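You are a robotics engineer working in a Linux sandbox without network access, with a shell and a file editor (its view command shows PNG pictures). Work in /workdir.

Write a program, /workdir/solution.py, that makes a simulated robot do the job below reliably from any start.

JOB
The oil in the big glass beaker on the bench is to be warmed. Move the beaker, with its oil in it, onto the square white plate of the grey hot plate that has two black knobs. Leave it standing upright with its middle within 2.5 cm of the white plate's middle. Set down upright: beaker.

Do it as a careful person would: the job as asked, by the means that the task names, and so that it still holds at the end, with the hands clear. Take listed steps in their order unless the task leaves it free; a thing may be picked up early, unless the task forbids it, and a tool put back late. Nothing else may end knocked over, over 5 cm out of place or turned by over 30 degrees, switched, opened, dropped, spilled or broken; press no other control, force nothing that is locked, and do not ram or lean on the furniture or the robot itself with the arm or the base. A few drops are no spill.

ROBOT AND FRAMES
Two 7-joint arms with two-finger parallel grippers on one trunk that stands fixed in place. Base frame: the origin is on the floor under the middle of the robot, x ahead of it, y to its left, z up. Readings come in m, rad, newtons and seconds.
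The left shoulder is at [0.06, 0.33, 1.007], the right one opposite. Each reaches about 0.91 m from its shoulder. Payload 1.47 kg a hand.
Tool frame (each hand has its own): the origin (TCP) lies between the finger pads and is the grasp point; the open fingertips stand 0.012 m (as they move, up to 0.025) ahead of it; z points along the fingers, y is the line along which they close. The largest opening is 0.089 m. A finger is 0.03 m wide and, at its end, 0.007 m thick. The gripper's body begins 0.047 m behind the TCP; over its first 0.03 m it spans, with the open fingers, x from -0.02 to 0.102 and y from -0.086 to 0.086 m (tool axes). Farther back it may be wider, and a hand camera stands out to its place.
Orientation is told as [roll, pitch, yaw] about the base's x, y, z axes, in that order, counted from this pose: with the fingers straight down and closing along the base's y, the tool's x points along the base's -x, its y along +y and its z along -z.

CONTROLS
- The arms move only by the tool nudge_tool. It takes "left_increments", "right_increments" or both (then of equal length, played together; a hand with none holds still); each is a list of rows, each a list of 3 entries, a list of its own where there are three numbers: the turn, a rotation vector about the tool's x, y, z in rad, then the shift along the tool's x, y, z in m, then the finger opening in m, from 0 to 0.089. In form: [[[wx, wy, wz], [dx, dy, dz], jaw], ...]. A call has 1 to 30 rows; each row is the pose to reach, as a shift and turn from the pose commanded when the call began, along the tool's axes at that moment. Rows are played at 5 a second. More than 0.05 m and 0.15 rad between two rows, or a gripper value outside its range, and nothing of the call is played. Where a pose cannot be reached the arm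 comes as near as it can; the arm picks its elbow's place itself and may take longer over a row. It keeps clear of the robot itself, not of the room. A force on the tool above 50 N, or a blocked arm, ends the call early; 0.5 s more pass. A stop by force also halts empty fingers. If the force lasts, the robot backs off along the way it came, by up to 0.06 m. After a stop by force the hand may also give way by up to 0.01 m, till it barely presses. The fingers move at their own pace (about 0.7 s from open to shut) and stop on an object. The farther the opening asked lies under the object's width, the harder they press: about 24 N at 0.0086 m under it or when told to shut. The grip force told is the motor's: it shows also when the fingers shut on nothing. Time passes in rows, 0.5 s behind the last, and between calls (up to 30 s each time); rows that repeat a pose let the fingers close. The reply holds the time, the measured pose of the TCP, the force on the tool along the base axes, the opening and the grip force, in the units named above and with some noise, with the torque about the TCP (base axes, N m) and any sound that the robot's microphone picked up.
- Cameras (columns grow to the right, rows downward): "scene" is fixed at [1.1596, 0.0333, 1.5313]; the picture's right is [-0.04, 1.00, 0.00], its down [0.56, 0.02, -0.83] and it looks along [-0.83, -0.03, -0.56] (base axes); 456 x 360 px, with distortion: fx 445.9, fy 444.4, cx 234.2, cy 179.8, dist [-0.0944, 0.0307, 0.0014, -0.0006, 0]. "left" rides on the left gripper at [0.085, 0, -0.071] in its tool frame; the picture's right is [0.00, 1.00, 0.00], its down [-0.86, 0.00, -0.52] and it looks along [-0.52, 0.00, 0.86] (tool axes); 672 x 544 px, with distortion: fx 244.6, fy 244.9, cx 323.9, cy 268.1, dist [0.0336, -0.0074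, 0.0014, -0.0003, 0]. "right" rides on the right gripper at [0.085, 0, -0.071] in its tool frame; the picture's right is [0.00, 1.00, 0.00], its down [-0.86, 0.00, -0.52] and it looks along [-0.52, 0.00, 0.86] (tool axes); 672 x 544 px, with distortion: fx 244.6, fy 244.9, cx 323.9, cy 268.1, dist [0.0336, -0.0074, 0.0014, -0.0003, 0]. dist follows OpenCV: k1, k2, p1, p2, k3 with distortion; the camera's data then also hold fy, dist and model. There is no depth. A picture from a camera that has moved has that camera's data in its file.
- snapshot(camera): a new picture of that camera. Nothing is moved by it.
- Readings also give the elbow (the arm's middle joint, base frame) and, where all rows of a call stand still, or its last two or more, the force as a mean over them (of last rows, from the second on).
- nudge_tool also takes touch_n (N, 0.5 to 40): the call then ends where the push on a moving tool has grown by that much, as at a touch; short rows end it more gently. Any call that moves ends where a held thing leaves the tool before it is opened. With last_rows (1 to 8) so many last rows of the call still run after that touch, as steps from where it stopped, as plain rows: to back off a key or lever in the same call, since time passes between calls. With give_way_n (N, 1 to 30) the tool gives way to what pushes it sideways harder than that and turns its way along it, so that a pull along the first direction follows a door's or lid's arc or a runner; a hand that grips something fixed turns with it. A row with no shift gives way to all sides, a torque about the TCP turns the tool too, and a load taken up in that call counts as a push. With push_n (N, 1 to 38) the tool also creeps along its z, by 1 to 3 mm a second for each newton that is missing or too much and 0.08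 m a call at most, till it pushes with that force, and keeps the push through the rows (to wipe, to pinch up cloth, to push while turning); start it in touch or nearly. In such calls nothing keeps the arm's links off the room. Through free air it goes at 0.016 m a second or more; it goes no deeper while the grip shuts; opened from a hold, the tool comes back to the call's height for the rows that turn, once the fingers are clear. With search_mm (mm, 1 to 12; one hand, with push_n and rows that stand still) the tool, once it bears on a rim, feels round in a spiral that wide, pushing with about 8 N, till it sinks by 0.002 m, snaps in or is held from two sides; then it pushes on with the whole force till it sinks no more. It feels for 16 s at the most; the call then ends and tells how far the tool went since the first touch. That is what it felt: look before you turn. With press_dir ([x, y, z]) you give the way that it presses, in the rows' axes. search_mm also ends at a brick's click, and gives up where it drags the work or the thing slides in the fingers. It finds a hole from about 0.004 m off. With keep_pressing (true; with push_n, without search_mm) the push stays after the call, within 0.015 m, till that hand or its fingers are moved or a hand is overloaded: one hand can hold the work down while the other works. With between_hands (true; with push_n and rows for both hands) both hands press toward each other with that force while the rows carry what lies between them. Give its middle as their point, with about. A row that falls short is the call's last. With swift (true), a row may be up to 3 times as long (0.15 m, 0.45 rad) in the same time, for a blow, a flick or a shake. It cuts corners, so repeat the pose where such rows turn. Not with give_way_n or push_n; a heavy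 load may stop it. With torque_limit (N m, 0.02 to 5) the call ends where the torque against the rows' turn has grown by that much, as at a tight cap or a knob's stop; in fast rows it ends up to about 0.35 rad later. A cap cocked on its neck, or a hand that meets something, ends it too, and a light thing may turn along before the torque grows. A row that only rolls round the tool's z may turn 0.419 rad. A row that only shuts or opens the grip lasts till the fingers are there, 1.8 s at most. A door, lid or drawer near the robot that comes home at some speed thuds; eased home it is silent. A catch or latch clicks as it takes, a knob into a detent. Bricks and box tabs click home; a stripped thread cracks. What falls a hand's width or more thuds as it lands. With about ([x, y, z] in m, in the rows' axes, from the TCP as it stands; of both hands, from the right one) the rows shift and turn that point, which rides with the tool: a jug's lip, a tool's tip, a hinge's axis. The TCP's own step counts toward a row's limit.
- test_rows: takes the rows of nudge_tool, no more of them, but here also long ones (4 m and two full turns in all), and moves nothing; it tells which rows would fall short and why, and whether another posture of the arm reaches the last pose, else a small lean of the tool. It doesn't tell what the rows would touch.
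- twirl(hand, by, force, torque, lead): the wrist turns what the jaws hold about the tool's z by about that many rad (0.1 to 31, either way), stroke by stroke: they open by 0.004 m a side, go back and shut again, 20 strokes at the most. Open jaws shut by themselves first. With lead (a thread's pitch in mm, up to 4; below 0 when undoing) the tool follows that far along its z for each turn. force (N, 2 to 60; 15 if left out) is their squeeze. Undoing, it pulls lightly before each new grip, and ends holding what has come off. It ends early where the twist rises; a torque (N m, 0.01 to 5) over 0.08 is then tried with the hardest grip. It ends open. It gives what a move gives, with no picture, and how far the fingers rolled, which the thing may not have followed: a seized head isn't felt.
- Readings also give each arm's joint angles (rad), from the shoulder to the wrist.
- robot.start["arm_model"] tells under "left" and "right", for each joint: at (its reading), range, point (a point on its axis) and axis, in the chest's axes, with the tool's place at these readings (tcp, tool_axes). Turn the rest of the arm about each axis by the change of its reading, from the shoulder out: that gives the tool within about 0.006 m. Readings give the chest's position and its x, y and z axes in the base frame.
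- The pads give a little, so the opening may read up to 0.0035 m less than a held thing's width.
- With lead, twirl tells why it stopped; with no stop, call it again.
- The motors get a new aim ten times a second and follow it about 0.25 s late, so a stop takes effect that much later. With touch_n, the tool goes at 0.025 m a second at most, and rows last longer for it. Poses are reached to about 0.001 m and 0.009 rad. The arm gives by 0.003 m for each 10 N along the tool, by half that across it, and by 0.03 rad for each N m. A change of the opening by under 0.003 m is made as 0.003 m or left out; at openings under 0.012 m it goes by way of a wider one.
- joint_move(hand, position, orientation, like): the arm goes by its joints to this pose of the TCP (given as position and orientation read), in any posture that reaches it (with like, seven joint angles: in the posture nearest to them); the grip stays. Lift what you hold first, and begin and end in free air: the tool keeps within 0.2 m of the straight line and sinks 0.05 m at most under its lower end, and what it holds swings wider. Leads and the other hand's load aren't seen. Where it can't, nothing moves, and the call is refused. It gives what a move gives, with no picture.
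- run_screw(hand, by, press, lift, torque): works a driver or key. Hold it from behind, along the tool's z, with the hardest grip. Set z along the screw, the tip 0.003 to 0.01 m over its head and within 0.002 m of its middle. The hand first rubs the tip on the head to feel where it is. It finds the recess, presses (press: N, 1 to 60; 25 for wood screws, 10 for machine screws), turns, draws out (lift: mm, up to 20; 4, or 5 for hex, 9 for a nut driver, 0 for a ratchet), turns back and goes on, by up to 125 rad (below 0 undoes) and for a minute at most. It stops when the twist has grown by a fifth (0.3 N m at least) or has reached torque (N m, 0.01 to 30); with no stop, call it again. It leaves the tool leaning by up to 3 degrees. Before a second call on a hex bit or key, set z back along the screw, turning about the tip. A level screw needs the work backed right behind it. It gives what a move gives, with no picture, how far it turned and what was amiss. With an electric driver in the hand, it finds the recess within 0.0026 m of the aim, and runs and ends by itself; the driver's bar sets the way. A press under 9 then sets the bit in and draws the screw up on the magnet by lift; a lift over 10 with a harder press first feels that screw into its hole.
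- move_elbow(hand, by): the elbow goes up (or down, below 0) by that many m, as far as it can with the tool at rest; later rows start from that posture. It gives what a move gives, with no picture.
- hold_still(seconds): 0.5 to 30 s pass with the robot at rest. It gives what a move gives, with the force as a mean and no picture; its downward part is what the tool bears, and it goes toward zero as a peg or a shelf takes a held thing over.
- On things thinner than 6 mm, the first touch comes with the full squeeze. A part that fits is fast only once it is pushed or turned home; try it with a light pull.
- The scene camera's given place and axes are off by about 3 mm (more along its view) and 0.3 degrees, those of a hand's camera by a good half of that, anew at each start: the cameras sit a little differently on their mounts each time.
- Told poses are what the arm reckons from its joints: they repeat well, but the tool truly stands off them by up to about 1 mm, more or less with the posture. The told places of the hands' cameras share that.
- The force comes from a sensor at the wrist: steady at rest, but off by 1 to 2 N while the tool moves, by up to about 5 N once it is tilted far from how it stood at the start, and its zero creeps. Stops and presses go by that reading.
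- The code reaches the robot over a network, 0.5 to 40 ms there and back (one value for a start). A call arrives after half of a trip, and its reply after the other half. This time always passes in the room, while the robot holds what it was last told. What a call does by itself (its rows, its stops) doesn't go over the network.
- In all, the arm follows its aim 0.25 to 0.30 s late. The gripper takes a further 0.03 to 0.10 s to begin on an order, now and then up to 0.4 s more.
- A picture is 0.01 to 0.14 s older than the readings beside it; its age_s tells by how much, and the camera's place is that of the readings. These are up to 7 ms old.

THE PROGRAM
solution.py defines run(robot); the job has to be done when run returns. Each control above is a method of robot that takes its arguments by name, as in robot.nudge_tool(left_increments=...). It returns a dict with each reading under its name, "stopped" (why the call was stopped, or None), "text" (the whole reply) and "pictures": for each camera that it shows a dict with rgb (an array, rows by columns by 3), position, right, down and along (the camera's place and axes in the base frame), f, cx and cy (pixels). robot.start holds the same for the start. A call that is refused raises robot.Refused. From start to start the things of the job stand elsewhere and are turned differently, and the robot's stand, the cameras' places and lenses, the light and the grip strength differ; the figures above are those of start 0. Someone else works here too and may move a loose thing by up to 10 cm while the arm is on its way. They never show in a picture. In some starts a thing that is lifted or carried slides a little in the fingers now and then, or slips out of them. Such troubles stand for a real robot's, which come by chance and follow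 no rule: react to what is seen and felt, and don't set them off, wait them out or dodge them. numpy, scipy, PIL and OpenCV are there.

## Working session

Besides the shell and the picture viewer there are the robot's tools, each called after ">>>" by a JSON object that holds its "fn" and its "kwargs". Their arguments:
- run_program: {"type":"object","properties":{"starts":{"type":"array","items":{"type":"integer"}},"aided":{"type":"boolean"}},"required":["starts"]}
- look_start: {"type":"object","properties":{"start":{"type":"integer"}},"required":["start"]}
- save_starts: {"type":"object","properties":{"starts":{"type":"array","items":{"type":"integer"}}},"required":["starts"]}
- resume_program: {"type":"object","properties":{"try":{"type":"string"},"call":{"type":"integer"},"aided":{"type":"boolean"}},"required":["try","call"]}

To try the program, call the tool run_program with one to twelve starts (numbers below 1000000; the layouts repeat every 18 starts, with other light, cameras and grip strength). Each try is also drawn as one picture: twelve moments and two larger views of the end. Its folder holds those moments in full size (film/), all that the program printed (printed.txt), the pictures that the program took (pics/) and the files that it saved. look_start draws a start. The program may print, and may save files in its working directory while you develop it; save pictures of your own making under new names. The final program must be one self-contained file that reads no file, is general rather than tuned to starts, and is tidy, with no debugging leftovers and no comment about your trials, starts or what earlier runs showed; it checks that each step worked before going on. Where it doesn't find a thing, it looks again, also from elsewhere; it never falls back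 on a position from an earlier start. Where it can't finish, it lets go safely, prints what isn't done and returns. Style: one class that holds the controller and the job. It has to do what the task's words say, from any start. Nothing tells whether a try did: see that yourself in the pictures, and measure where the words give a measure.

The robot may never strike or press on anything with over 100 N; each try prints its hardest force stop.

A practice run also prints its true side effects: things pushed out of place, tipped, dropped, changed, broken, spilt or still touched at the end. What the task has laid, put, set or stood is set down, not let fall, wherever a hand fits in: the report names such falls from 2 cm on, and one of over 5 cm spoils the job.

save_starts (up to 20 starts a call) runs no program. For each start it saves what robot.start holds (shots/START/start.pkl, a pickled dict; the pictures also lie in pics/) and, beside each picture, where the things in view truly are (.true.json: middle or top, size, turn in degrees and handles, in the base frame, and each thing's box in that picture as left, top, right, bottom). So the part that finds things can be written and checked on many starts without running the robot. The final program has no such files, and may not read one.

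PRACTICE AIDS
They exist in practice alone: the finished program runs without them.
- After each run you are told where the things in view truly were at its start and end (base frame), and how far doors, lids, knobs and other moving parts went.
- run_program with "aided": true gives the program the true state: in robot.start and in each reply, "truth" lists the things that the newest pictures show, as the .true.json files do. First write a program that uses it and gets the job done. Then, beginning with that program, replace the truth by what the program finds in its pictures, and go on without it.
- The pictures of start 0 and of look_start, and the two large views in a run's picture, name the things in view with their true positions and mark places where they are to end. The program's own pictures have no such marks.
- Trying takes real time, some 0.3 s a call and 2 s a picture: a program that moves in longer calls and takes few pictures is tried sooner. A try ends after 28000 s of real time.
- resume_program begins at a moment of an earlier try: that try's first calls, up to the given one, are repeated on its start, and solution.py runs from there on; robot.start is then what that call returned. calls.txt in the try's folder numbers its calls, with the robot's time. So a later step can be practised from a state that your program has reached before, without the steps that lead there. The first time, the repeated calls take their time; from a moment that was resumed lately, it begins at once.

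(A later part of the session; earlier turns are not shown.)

>>> {"fn": "run_program", "kwargs": {"starts": [198014,216015,234017,252003,270001,288004,306007,324010,342013]}}

```text
start 198014: the program ran to its end; ended at 47 s after 44 calls; force stops 0; side effects: none; picture: runs/023_start198014/film.png
truly, at the start (base frame, m): beaker middle [0.47, 0.172, 0.923], turned -179.0 degrees; plate top [0.61, -0.1, 0.96], turned -90.0 degrees; stirrer plate stir dial middle [0.453, -0.145, 0.91], turned to 0.0 degrees (shut 0.0, open 180.0); stirrer plate heat dial middle [0.453, -0.055, 0.91], turned to 270.0 degrees (shut 270.0, open 0.0)
truly, at the end (base frame, m): beaker middle [0.607, -0.103, 1.023], turned -177.0 degrees; plate top [0.61, -0.1, 0.96], turned -90.0 degrees; stirrer plate heat dial middle [0.453, -0.055, 0.91], turned to 270.0 degrees (shut 270.0, open 0.0); stirrer plate stir dial middle [0.453, -0.145, 0.91], turned to 0.0 degrees (shut 0.0, open 180.0); stirrer plate middle [0.594, -0.1, 0.91], turned -90.0 degrees; oil seal middle [0.76, -0.17, 0.865], turned -102.0 degrees; lock nut middle [0.72, -0.29, 0.864], turned -42.0 degrees
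truly, parts that move: stirrer plate stir dial turns from 0 (shut) to 180 (open) degrees: 0 at the start, 0 to 0 on the way, 0 at the end; stirrer plate heat dial turns from 270 (shut) to 0 (open) degrees: 270 at the start, 270 to 270 on the way, 270 at the end
Done: the beaker stands 6 mm from the plate's middle.

start 216015: the program ran to its end; ended at 47 s after 44 calls; force stops 0; side effects: none; picture: runs/023_start216015/film.png
truly, at the start (base frame, m): beaker middle [0.561, 0.094, 0.923], turned 20.0 degrees; plate top [0.61, -0.1, 0.96], turned -90.0 degrees; stirrer plate heat dial middle [0.453, -0.055, 0.91], turned to 270.0 degrees (shut 270.0, open 0.0); stirrer plate stir dial middle [0.453, -0.145, 0.91], turned to 0.0 degrees (shut 0.0, open 180.0)
truly, at the end (base frame, m): beaker middle [0.607, -0.1, 1.023], turned 20.0 degrees; plate top [0.61, -0.1, 0.96], turned -90.0 degrees; stirrer plate heat dial middle [0.453, -0.055, 0.91], turned to 270.0 degrees (shut 270.0, open 0.0); stirrer plate stir dial middle [0.453, -0.145, 0.91], turned to 0.0 degrees (shut 0.0, open 180.0); stirrer plate middle [0.594, -0.1, 0.91], turned -90.0 degrees; spacer middle [0.74, -0.03, 0.866], turned 23.0 degrees; oil seal middle [0.76, -0.17, 0.865], turned -102.0 degrees; lock nut middle [0.72, -0.29, 0.864], turned -42.0 degrees
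truly, parts that move: stirrer plate heat dial turns from 270 (shut) to 0 (open) degrees: 270 at the start, 270 to 270 on the way, 270 at the end; stirrer plate stir dial turns from 0 (shut) to 180 (open) degrees: 0 at the start, 0 to 0 on the way, 0 at the end
Done: the beaker stands 3 mm from the plate's middle.

start 234017: the program ran to its end; ended at 50 s after 46 calls; force stops 0; side effects: none; picture: runs/023_start234017/film.png
truly, at the start (base frame, m): beaker middle [0.493, 0.107, 0.923], turned -102.0 degrees; plate top [0.66, -0.15, 0.96], turned -90.0 degrees; stirrer plate heat dial middle [0.503, -0.105, 0.91], turned to 270.0 degrees (shut 270.0, open 0.0); stirrer plate stir dial middle [0.503, -0.195, 0.91], turned to 0.0 degrees (shut 0.0, open 180.0)
truly, at the end (base frame, m): beaker middle [0.659, -0.151, 1.023], turned -102.0 degrees; plate top [0.66, -0.15, 0.96], turned -90.0 degrees; stirrer plate stir dial middle [0.503, -0.195, 0.91], turned to 0.0 degrees (shut 0.0, open 180.0); stirrer plate heat dial middle [0.503, -0.105, 0.91], turned to 270.0 degrees (shut 270.0, open 0.0); stirrer plate middle [0.645, -0.15, 0.91], turned -90.0 degrees; lock nut middle [0.77, -0.34, 0.864], turned -42.0 degrees
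truly, parts that move: stirrer plate heat dial turns from 270 (shut) to 0 (open) degrees: 270 at the start, 270 to 270 on the way, 270 at the end; stirrer plate stir dial turns from 0 (shut) to 180 (open) degrees: 0 at the start, 0 to 0 on the way, 0 at the end
Done: the beaker stands 1 mm from the plate's middle.

start 252003: the program ran to its end; ended at 126 s after 105 calls; force stops 0; side effects: none; picture: runs/023_start252003/film.png
truly, at the start (base frame, m): beaker middle [0.564, 0.305, 0.923], turned -16.0 degrees; plate top [0.66, -0.1, 0.96], turned -90.0 degrees; stirrer plate stir dial middle [0.503, -0.145, 0.91], turned to 0.0 degrees (shut 0.0, open 180.0); stirrer plate heat dial middle [0.503, -0.055, 0.91], turned to 270.0 degrees (shut 270.0, open 0.0); stirrer plate middle [0.644, -0.1, 0.91], turned -90.0 degrees
truly, at the end (base frame, m): beaker middle [0.657, -0.105, 1.023], turned -26.0 degrees; plate top [0.66, -0.1, 0.96], turned -90.0 degrees; stirrer plate stir dial middle [0.503, -0.145, 0.91], turned to 0.0 degrees (shut 0.0, open 180.0); stirrer plate heat dial middle [0.503, -0.055, 0.91], turned to 270.0 degrees (shut 270.0, open 0.0); stirrer plate middle [0.644, -0.1, 0.91], turned -90.0 degrees; spacer middle [0.79, -0.03, 0.866], turned 23.0 degrees; oil seal middle [0.81, -0.17, 0.865], turned -102.0 degrees; lock nut middle [0.77, -0.29, 0.864], turned -42.0 degrees
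truly, parts that move: stirrer plate stir dial turns from 0 (shut) to 180 (open) degrees: 0 at the start, 0 to 0 on the way, 0 at the end; stirrer plate heat dial turns from 270 (shut) to 0 (open) degrees: 270 at the start, 270 to 270 on the way, 270 at the end
Setback: the beaker has slid in the fingers
Done: the beaker stands 7 mm from the plate's middle.

start 270001: the program ran to its end; ended at 50 s after 50 calls; force stops 0; side effects: none; picture: runs/023_start270001/film.png
truly, at the start (base frame, m): beaker middle [0.482, 0.212, 0.923], turned 15.0 degrees; plate top [0.56, -0.2, 0.96], turned -90.0 degrees; stirrer plate heat dial middle [0.403, -0.155, 0.91], turned to 270.0 degrees (shut 270.0, open 0.0); stirrer plate stir dial middle [0.403, -0.245, 0.91], turned to 0.0 degrees (shut 0.0, open 180.0); stirrer plate middle [0.544, -0.2, 0.91], turned -90.0 degrees
truly, at the end (base frame, m): beaker middle [0.557, -0.203, 1.023], turned 22.0 degrees; plate top [0.56, -0.2, 0.96], turned -90.0 degrees; stirrer plate heat dial middle [0.403, -0.155, 0.91], turned to 270.0 degrees (shut 270.0, open 0.0); stirrer plate stir dial middle [0.403, -0.245, 0.91], turned to 0.0 degrees (shut 0.0, open 180.0); stirrer plate middle [0.544, -0.2, 0.91], turned -90.0 degrees; spacer middle [0.69, -0.13, 0.866], turned 23.0 degrees; oil seal middle [0.71, -0.27, 0.865], turned -102.0 degrees; lock nut middle [0.67, -0.39, 0.864], turned -42.0 degrees
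truly, parts that move: stirrer plate heat dial turns from 270 (shut) to 0 (open) degrees: 270 at the start, 270 to 270 on the way, 270 at the end; stirrer plate stir dial turns from 0 (shut) to 180 (open) degrees: 0 at the start, 0 to 0 on the way, 0 at the end
Done: the beaker stands 6 mm from the plate's middle.

start 288004: the program ran to its end; ended at 83 s after 77 calls; force stops 0; side effects: none; picture: runs/023_start288004/film.png
truly, at the start (base frame, m): beaker middle [0.556, 0.253, 0.923], turned -5.0 degrees; plate top [0.56, -0.15, 0.96], turned -90.0 degrees; stirrer plate heat dial middle [0.403, -0.105, 0.91], turned to 270.0 degrees (shut 270.0, open 0.0); stirrer plate stir dial middle [0.403, -0.195, 0.91], turned to 0.0 degrees (shut 0.0, open 180.0); stirrer plate middle [0.545, -0.15, 0.91], turned -90.0 degrees
truly, at the end (base frame, m): beaker middle [0.556, -0.152, 1.023], turned -6.0 degrees; plate top [0.56, -0.15, 0.96], turned -90.0 degrees; stirrer plate heat dial middle [0.403, -0.105, 0.91], turned to 270.0 degrees (shut 270.0, open 0.0); stirrer plate stir dial middle [0.403, -0.195, 0.91], turned to 0.0 degrees (shut 0.0, open 180.0); stirrer plate middle [0.545, -0.15, 0.91], turned -90.0 degrees; spacer middle [0.69, -0.08, 0.866], turned 23.0 degrees; oil seal middle [0.71, -0.22, 0.865], turned -102.0 degrees; lock nut middle [0.67, -0.34, 0.864], turned -42.0 degrees
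truly, parts that move: stirrer plate heat dial turns from 270 (shut) to 0 (open) degrees: 270 at the start, 270 to 270 on the way, 270 at the end; stirrer plate stir dial turns from 0 (shut) to 180 (open) degrees: 0 at the start, 0 to 0 on the way, 0 at the end
Done: the beaker stands 6 mm from the plate's middle.

start 306007: the program ran to its end; ended at 86 s after 77 calls; force stops 0; side effects: none; picture: runs/023_start306007/film.png
truly, at the start (base frame, m): beaker middle [0.458, 0.315, 0.923], turned 172.0 degrees; plate top [0.61, -0.15, 0.96], turned -90.0 degrees; stirrer plate heat dial middle [0.453, -0.105, 0.91], turned to 270.0 degrees (shut 270.0, open 0.0); stirrer plate stir dial middle [0.453, -0.195, 0.91], turned to 0.0 degrees (shut 0.0, open 180.0); stirrer plate middle [0.594, -0.15, 0.91], turned -90.0 degrees
truly, at the end (base frame, m): beaker middle [0.606, -0.151, 1.023], turned 170.0 degrees; plate top [0.61, -0.15, 0.96], turned -90.0 degrees; stirrer plate heat dial middle [0.453, -0.105, 0.91], turned to 270.0 degrees (shut 270.0, open 0.0); stirrer plate stir dial middle [0.453, -0.195, 0.91], turned to 0.0 degrees (shut 0.0, open 180.0); stirrer plate middle [0.594, -0.15, 0.91], turned -90.0 degrees; spacer middle [0.74, -0.08, 0.866], turned 23.0 degrees; oil seal middle [0.76, -0.22, 0.865], turned -102.0 degrees; lock nut middle [0.72, -0.34, 0.864], turned -42.0 degrees
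truly, parts that move: stirrer plate heat dial turns from 270 (shut) to 0 (open) degrees: 270 at the start, 270 to 270 on the way, 270 at the end; stirrer plate stir dial turns from 0 (shut) to 180 (open) degrees: 0 at the start, 0 to 0 on the way, 0 at the end
Done: the beaker stands 6 mm from the plate's middle.

start 324010: the program ran to its end; ended at 86 s after 79 calls; force stops 0; side effects: none; picture: runs/023_start324010/film.png
truly, at the start (base frame, m): beaker middle [0.542, 0.323, 0.923], turned -154.0 degrees; plate top [0.56, -0.15, 0.96], turned -90.0 degrees; stirrer plate heat dial middle [0.403, -0.105, 0.91], turned to 270.0 degrees (shut 270.0, open 0.0); stirrer plate stir dial middle [0.403, -0.195, 0.91], turned to 0.0 degrees (shut 0.0, open 180.0); stirrer plate middle [0.544, -0.15, 0.91], turned -90.0 degrees
truly, at the end (base frame, m): beaker middle [0.555, -0.152, 1.023], turned -159.0 degrees; plate top [0.56, -0.15, 0.96], turned -90.0 degrees; stirrer plate heat dial middle [0.403, -0.105, 0.91], turned to 270.0 degrees (shut 270.0, open 0.0); stirrer plate stir dial middle [0.403, -0.195, 0.91], turned to 0.0 degrees (shut 0.0, open 180.0); stirrer plate middle [0.544, -0.15, 0.91], turned -90.0 degrees; spacer middle [0.69, -0.08, 0.866], turned 23.0 degrees; oil seal middle [0.71, -0.22, 0.865], turned -102.0 degrees; lock nut middle [0.67, -0.34, 0.864], turned -42.0 degrees
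truly, parts that move: stirrer plate heat dial turns from 270 (shut) to 0 (open) degrees: 270 at the start, 270 to 270 on the way, 270 at the end; stirrer plate stir dial turns from 0 (shut) to 180 (open) degrees: 0 at the start, 0 to 0 on the way, 0 at the end
Done: the beaker stands 6 mm from the plate's middle.

start 342013: the program ran to its end; ended at 49 s after 44 calls; force stops 0; side effects: none; picture: runs/023_start342013/film.png
truly, at the start (base frame, m): beaker middle [0.578, 0.094, 0.923], turned 49.0 degrees; plate top [0.66, -0.2, 0.96], turned -90.0 degrees; stirrer plate heat dial middle [0.503, -0.155, 0.91], turned to 270.0 degrees (shut 270.0, open 0.0); stirrer plate stir dial middle [0.503, -0.245, 0.91], turned to 0.0 degrees (shut 0.0, open 180.0)
truly, at the end (base frame, m): beaker middle [0.655, -0.203, 1.023], turned 56.0 degrees; plate top [0.66, -0.2, 0.96], turned -90.0 degrees; stirrer plate stir dial middle [0.503, -0.245, 0.91], turned to 0.0 degrees (shut 0.0, open 180.0); stirrer plate heat dial middle [0.503, -0.155, 0.91], turned to 270.0 degrees (shut 270.0, open 0.0); stirrer plate middle [0.644, -0.2, 0.91], turned -90.0 degrees; spacer middle [0.79, -0.13, 0.866], turned 23.0 degrees; oil seal middle [0.81, -0.27, 0.865], turned -102.0 degrees; lock nut middle [0.77, -0.39, 0.864], turned -42.0 degrees
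truly, parts that move: stirrer plate heat dial turns from 270 (shut) to 0 (open) degrees: 270 at the start, 270 to 270 on the way, 270 at the end; stirrer plate stir dial turns from 0 (shut) to 180 (open) degrees: 0 at the start, 0 to 0 on the way, 0 at the end
Done: the beaker stands 6 mm from the plate's middle.
```

>>> {"fn": "run_program", "kwargs": {"starts": [360000,378002,396005,414006,432008,450009,468011,486012,504016]}}

```text
start 360000: the program ran to its end; ended at 86 s after 79 calls; force stops 0; side effects: none; picture: runs/024_start360000/film.png
truly, at the start (base frame, m): beaker middle [0.532, 0.225, 0.923], turned 175.0 degrees; plate top [0.61, -0.15, 0.96], turned -90.0 degrees; stirrer plate heat dial middle [0.453, -0.105, 0.91], turned to 270.0 degrees (shut 270.0, open 0.0); stirrer plate stir dial middle [0.453, -0.195, 0.91], turned to 0.0 degrees (shut 0.0, open 180.0); stirrer plate middle [0.594, -0.15, 0.91], turned -90.0 degrees
truly, at the end (base frame, m): beaker middle [0.606, -0.15, 1.023], turned 177.0 degrees; plate top [0.61, -0.15, 0.96], turned -90.0 degrees; stirrer plate heat dial middle [0.453, -0.105, 0.91], turned to 270.0 degrees (shut 270.0, open 0.0); stirrer plate stir dial middle [0.453, -0.195, 0.91], turned to 0.0 degrees (shut 0.0, open 180.0); stirrer plate middle [0.594, -0.15, 0.91], turned -90.0 degrees; spacer middle [0.74, -0.08, 0.866], turned 23.0 degrees; oil seal middle [0.76, -0.22, 0.865], turned -102.0 degrees; lock nut middle [0.72, -0.34, 0.864], turned -42.0 degrees
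truly, parts that move: stirrer plate heat dial turns from 270 (shut) to 0 (open) degrees: 270 at the start, 270 to 270 on the way, 270 at the end; stirrer plate stir dial turns from 0 (shut) to 180 (open) degrees: 0 at the start, 0 to 0 on the way, 0 at the end
Done: the beaker stands 6 mm from the plate's middle.

start 378002: the program ran to its end; ended at 110 s after 88 calls; force stops 0; side effects: none; picture: runs/024_start378002/film.png
truly, at the start (base frame, m): beaker middle [0.658, 0.16, 0.923], turned 21.0 degrees; plate top [0.66, -0.1, 0.96], turned -90.0 degrees; stirrer plate stir dial middle [0.503, -0.145, 0.91], turned to 0.0 degrees (shut 0.0, open 180.0); stirrer plate heat dial middle [0.503, -0.055, 0.91], turned to 270.0 degrees (shut 270.0, open 0.0); stirrer plate middle [0.645, -0.1, 0.91], turned -90.0 degrees
truly, at the end (base frame, m): beaker middle [0.654, -0.099, 1.023], turned 19.0 degrees; plate top [0.66, -0.1, 0.96], turned -90.0 degrees; stirrer plate stir dial middle [0.503, -0.145, 0.91], turned to 0.0 degrees (shut 0.0, open 180.0); stirrer plate heat dial middle [0.503, -0.055, 0.91], turned to 270.0 degrees (shut 270.0, open 0.0); stirrer plate middle [0.645, -0.1, 0.91], turned -90.0 degrees; spacer middle [0.79, -0.03, 0.866], turned 23.0 degrees; oil seal middle [0.81, -0.17, 0.865], turned -102.0 degrees; lock nut middle [0.77, -0.29, 0.864], turned -42.0 degrees
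truly, parts that move: stirrer plate stir dial turns from 0 (shut) to 180 (open) degrees: 0 at the start, 0 to 0 on the way, 0 at the end; stirrer plate heat dial turns from 270 (shut) to 0 (open) degrees: 270 at the start, 270 to 270 on the way, 270 at the end
Setback: the beaker is not where it was seen
Done: the beaker stands 4 mm from the plate's middle.

start 396005: the program ran to its end; ended at 44 s after 38 calls; force stops 0; side effects: none; picture: runs/024_start396005/film.png
truly, at the start (base frame, m): beaker middle [0.586, 0.045, 0.923], turned 92.0 degrees; plate top [0.61, -0.15, 0.96], turned -90.0 degrees; stirrer plate stir dial middle [0.453, -0.195, 0.91], turned to 0.0 degrees (shut 0.0, open 180.0); stirrer plate heat dial middle [0.453, -0.105, 0.91], turned to 270.0 degrees (shut 270.0, open 0.0)
truly, at the end (base frame, m): beaker middle [0.608, -0.151, 1.023], turned 96.0 degrees; plate top [0.61, -0.15, 0.96], turned -90.0 degrees; stirrer plate heat dial middle [0.453, -0.105, 0.91], turned to 270.0 degrees (shut 270.0, open 0.0); stirrer plate stir dial middle [0.453, -0.195, 0.91], turned to 0.0 degrees (shut 0.0, open 180.0); stirrer plate middle [0.594, -0.15, 0.91], turned -90.0 degrees; spacer middle [0.74, -0.08, 0.866], turned 23.0 degrees; oil seal middle [0.76, -0.22, 0.865], turned -102.0 degrees; lock nut middle [0.72, -0.34, 0.864], turned -42.0 degrees
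truly, parts that move: stirrer plate stir dial turns from 0 (shut) to 180 (open) degrees: 0 at the start, 0 to 0 on the way, 0 at the end; stirrer plate heat dial turns from 270 (shut) to 0 (open) degrees: 270 at the start, 270 to 270 on the way, 270 at the end
Done: the beaker stands 5 mm from the plate's middle.

start 414006: the program ran to its end; ended at 86 s after 79 calls; force stops 0; side effects: none; picture: runs/024_start414006/film.png
truly, at the start (base frame, m): beaker middle [0.529, 0.287, 0.923], turned -147.0 degrees; plate top [0.61, -0.15, 0.96], turned -90.0 degrees; stirrer plate heat dial middle [0.453, -0.105, 0.91], turned to 270.0 degrees (shut 270.0, open 0.0); stirrer plate stir dial middle [0.453, -0.195, 0.91], turned to 0.0 degrees (shut 0.0, open 180.0); stirrer plate middle [0.594, -0.15, 0.91], turned -90.0 degrees
truly, at the end (base frame, m): beaker middle [0.607, -0.15, 1.023], turned -149.0 degrees; plate top [0.61, -0.15, 0.96], turned -90.0 degrees; stirrer plate heat dial middle [0.453, -0.105, 0.91], turned to 270.0 degrees (shut 270.0, open 0.0); stirrer plate stir dial middle [0.453, -0.195, 0.91], turned to 0.0 degrees (shut 0.0, open 180.0); stirrer plate middle [0.594, -0.15, 0.91], turned -90.0 degrees; spacer middle [0.74, -0.08, 0.866], turned 23.0 degrees; oil seal middle [0.76, -0.22, 0.865], turned -102.0 degrees; lock nut middle [0.72, -0.34, 0.864], turned -42.0 degrees
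truly, parts that move: stirrer plate heat dial turns from 270 (shut) to 0 (open) degrees: 270 at the start, 270 to 270 on the way, 270 at the end; stirrer plate stir dial turns from 0 (shut) to 180 (open) degrees: 0 at the start, 0 to 0 on the way, 0 at the end
Done: the beaker stands 3 mm from the plate's middle.

start 432008: the program ran to its end; ended at 47 s after 46 calls; force stops 0; side effects: none; picture: runs/024_start432008/film.png
truly, at the start (base frame, m): beaker middle [0.447, 0.181, 0.923], turned 40.0 degrees; plate top [0.61, -0.1, 0.96], turned -90.0 degrees; stirrer plate stir dial middle [0.453, -0.145, 0.91], turned to 0.0 degrees (shut 0.0, open 180.0); stirrer plate heat dial middle [0.453, -0.055, 0.91], turned to 270.0 degrees (shut 270.0, open 0.0); stirrer plate middle [0.594, -0.1, 0.91], turned -90.0 degrees
truly, at the end (base frame, m): beaker middle [0.607, -0.099, 1.023], turned 42.0 degrees; plate top [0.61, -0.1, 0.96], turned -90.0 degrees; stirrer plate heat dial middle [0.453, -0.055, 0.91], turned to 270.0 degrees (shut 270.0, open 0.0); stirrer plate stir dial middle [0.453, -0.145, 0.91], turned to 0.0 degrees (shut 0.0, open 180.0); stirrer plate middle [0.594, -0.1, 0.91], turned -90.0 degrees; spacer middle [0.74, -0.03, 0.866], turned 23.0 degrees; oil seal middle [0.76, -0.17, 0.865], turned -102.0 degrees; lock nut middle [0.72, -0.29, 0.864], turned -42.0 degrees
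truly, parts that move: stirrer plate stir dial turns from 0 (shut) to 180 (open) degrees: 0 at the start, 0 to 0 on the way, 0 at the end; stirrer plate heat dial turns from 270 (shut) to 0 (open) degrees: 270 at the start, 270 to 270 on the way, 270 at the end
Done: the beaker stands 2 mm from the plate's middle.

start 450009: the program ran to its end; ended at 47 s after 44 calls; force stops 0; side effects: none; picture: runs/024_start450009/film.png
truly, at the start (base frame, m): beaker middle [0.56, 0.12, 0.923], turned -52.0 degrees; plate top [0.56, -0.1, 0.96], turned -90.0 degrees; stirrer plate stir dial middle [0.403, -0.145, 0.91], turned to 0.0 degrees (shut 0.0, open 180.0); stirrer plate heat dial middle [0.403, -0.055, 0.91], turned to 270.0 degrees (shut 270.0, open 0.0); stirrer plate middle [0.545, -0.1, 0.91], turned -90.0 degrees
truly, at the end (base frame, m): beaker middle [0.559, -0.1, 1.023], turned -52.0 degrees; plate top [0.56, -0.1, 0.96], turned -90.0 degrees; stirrer plate heat dial middle [0.403, -0.055, 0.91], turned to 270.0 degrees (shut 270.0, open 0.0); stirrer plate stir dial middle [0.403, -0.145, 0.91], turned to 0.0 degrees (shut 0.0, open 180.0); stirrer plate middle [0.545, -0.1, 0.91], turned -90.0 degrees; spacer middle [0.69, -0.03, 0.866], turned 23.0 degrees; oil seal middle [0.71, -0.17, 0.865], turned -102.0 degrees; lock nut middle [0.67, -0.29, 0.864], turned -42.0 degrees
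truly, parts that move: stirrer plate stir dial turns from 0 (shut) to 180 (open) degrees: 0 at the start, 0 to 0 on the way, 0 at the end; stirrer plate heat dial turns from 270 (shut) to 0 (open) degrees: 270 at the start, 270 to 270 on the way, 270 at the end
Done: the beaker stands 2 mm from the plate's middle.

start 468011: the program ran to its end; ended at 86 s after 77 calls; force stops 0; side effects: none; picture: runs/024_start468011/film.png
truly, at the start (base frame, m): beaker middle [0.544, 0.22, 0.923], turned 160.0 degrees; plate top [0.61, -0.2, 0.96], turned -90.0 degrees; stirrer plate heat dial middle [0.453, -0.155, 0.91], turned to 270.0 degrees (shut 270.0, open 0.0); stirrer plate stir dial middle [0.453, -0.245, 0.91], turned to 0.0 degrees (shut 0.0, open 180.0); stirrer plate middle [0.594, -0.2, 0.91], turned -90.0 degrees
truly, at the end (base frame, m): beaker middle [0.611, -0.2, 1.023], turned 159.0 degrees; plate top [0.61, -0.2, 0.96], turned -90.0 degrees; stirrer plate stir dial middle [0.453, -0.245, 0.91], turned to 0.0 degrees (shut 0.0, open 180.0); stirrer plate heat dial middle [0.453, -0.155, 0.91], turned to 270.0 degrees (shut 270.0, open 0.0); stirrer plate middle [0.594, -0.2, 0.91], turned -90.0 degrees; spacer middle [0.74, -0.13, 0.866], turned 23.0 degrees; oil seal middle [0.76, -0.27, 0.865], turned -102.0 degrees; lock nut middle [0.72, -0.39, 0.864], turned -42.0 degrees
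truly, parts that move: stirrer plate heat dial turns from 270 (shut) to 0 (open) degrees: 270 at the start, 270 to 270 on the way, 270 at the end; stirrer plate stir dial turns from 0 (shut) to 180 (open) degrees: 0 at the start, 0 to 0 on the way, 0 at the end
Done: the beaker stands 2 mm from the plate's middle.

start 486012: the program ran to its end; ended at 84 s after 73 calls; force stops 0; side effects: none; picture: runs/024_start486012/film.png
truly, at the start (base frame, m): beaker middle [0.603, 0.134, 0.923], turned -179.0 degrees; plate top [0.61, -0.15, 0.96], turned -90.0 degrees; stirrer plate heat dial middle [0.453, -0.105, 0.91], turned to 270.0 degrees (shut 270.0, open 0.0); stirrer plate stir dial middle [0.453, -0.195, 0.91], turned to 0.0 degrees (shut 0.0, open 180.0); stirrer plate middle [0.594, -0.15, 0.91], turned -90.0 degrees
truly, at the end (base frame, m): beaker middle [0.606, -0.152, 1.023], turned -177.0 degrees; plate top [0.61, -0.15, 0.96], turned -90.0 degrees; stirrer plate stir dial middle [0.453, -0.195, 0.91], turned to 0.0 degrees (shut 0.0, open 180.0); stirrer plate heat dial middle [0.453, -0.105, 0.91], turned to 270.0 degrees (shut 270.0, open 0.0); stirrer plate middle [0.594, -0.15, 0.91], turned -90.0 degrees; spacer middle [0.74, -0.08, 0.866], turned 23.0 degrees; lock nut middle [0.72, -0.34, 0.864], turned -42.0 degrees
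truly, parts that move: stirrer plate heat dial turns from 270 (shut) to 0 (open) degrees: 270 at the start, 270 to 270 on the way, 270 at the end; stirrer plate stir dial turns from 0 (shut) to 180 (open) degrees: 0 at the start, 0 to 0 on the way, 0 at the end
Done: the beaker stands 6 mm from the plate's middle.

start 504016: the program ran to its end; ended at 45 s after 40 calls; force stops 0; side effects: none; picture: runs/024_start504016/film.png
truly, at the start (base frame, m): beaker middle [0.526, 0.124, 0.923], turned 179.0 degrees; plate top [0.61, -0.1, 0.96], turned -90.0 degrees; stirrer plate stir dial middle [0.453, -0.145, 0.91], turned to 0.0 degrees (shut 0.0, open 180.0); stirrer plate heat dial middle [0.453, -0.055, 0.91], turned to 270.0 degrees (shut 270.0, open 0.0); stirrer plate middle [0.594, -0.1, 0.91], turned -90.0 degrees
truly, at the end (base frame, m): beaker middle [0.609, -0.101, 1.023], turned -178.0 degrees; plate top [0.61, -0.1, 0.96], turned -90.0 degrees; stirrer plate stir dial middle [0.453, -0.145, 0.91], turned to 0.0 degrees (shut 0.0, open 180.0); stirrer plate heat dial middle [0.453, -0.055, 0.91], turned to 270.0 degrees (shut 270.0, open 0.0); stirrer plate middle [0.594, -0.1, 0.91], turned -90.0 degrees; spacer middle [0.74, -0.03, 0.866], turned 23.0 degrees; oil seal middle [0.76, -0.17, 0.865], turned -102.0 degrees; lock nut middle [0.72, -0.29, 0.864], turned -42.0 degrees
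truly, parts that move: stirrer plate stir dial turns from 0 (shut) to 180 (open) degrees: 0 at the start, 0 to 0 on the way, 0 at the end; stirrer plate heat dial turns from 270 (shut) to 0 (open) degrees: 270 at the start, 270 to 270 on the way, 270 at the end
Done: the beaker stands 2 mm from the plate's middle.
```

```bash
cd /workdir && md5sum solution.py job.py && ls runs | tail -25 && cat runs/024_start378002/printed.txt && cat runs/024_start378002/calls.txt | head -60
```

```text
a3763508cc6c3b90dcad7e498d134a9d  solution.py
a3763508cc6c3b90dcad7e498d134a9d  job.py
013_start180012
013_start36000
013_start54002
013_start72003
013_start90005
015_start72003
022_start72003
023_start198014
023_start216015
023_start234017
023_start252003
023_start270001
023_start288004
023_start306007
023_start324010
023_start342013
024_start360000
024_start378002
024_start396005
024_start414006
024_start432008
024_start450009
024_start468011
024_start486012
024_start504016
Setback: the beaker is not where it was seen
Done: the beaker stands 4 mm from the plate's middle.
1 3.0 s nudge_tool
2 4.9 s nudge_tool
3 5.0 s snapshot
4 5.0 s snapshot
5 5.1 s snapshot
6 8.2 s nudge_tool
7 8.3 s test_rows
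8 11.2 s nudge_tool
9 11.2 s snapshot
10 12.9 s nudge_tool
11 12.9 s snapshot
12 16.7 s nudge_tool
13 16.7 s snapshot
14 18.1 s nudge_tool
15 20.3 s nudge_tool
16 22.2 s nudge_tool
17 25.2 s nudge_tool
18 26.2 s nudge_tool
19 28.9 s nudge_tool
20 28.9 s snapshot
21 29.0 s snapshot
22 29.1 s snapshot
23 32.2 s nudge_tool
24 32.3 s test_rows
25 35.2 s nudge_tool
26 35.3 s snapshot
27 36.9 s nudge_tool
28 36.9 s snapshot
29 40.7 s nudge_tool
30 40.7 s snapshot
31 41.8 s hold_still
32 43.6 s nudge_tool
33 45.1 s nudge_tool
34 46.2 s hold_still
35 46.2 s snapshot
36 46.3 s snapshot
37 46.4 s snapshot
38 46.4 s snapshot
39 49.0 s nudge_tool
40 50.0 s hold_still
41 50.1 s snapshot
42 51.2 s hold_still
43 54.3 s nudge_tool
44 55.3 s hold_still
45 56.3 s nudge_tool
46 57.3 s hold_still
47 59.5 s nudge_tool
48 61.7 s nudge_tool
49 63.6 s nudge_tool
50 66.4 s nudge_tool
51 67.3 s nudge_tool
52 70.1 s nudge_tool
53 70.1 s snapshot
54 70.2 s snapshot
55 70.2 s snapshot
56 70.7 s test_rows
57 73.6 s nudge_tool
58 73.7 s snapshot
59 75.3 s nudge_tool
60 75.3 s snapshot
```

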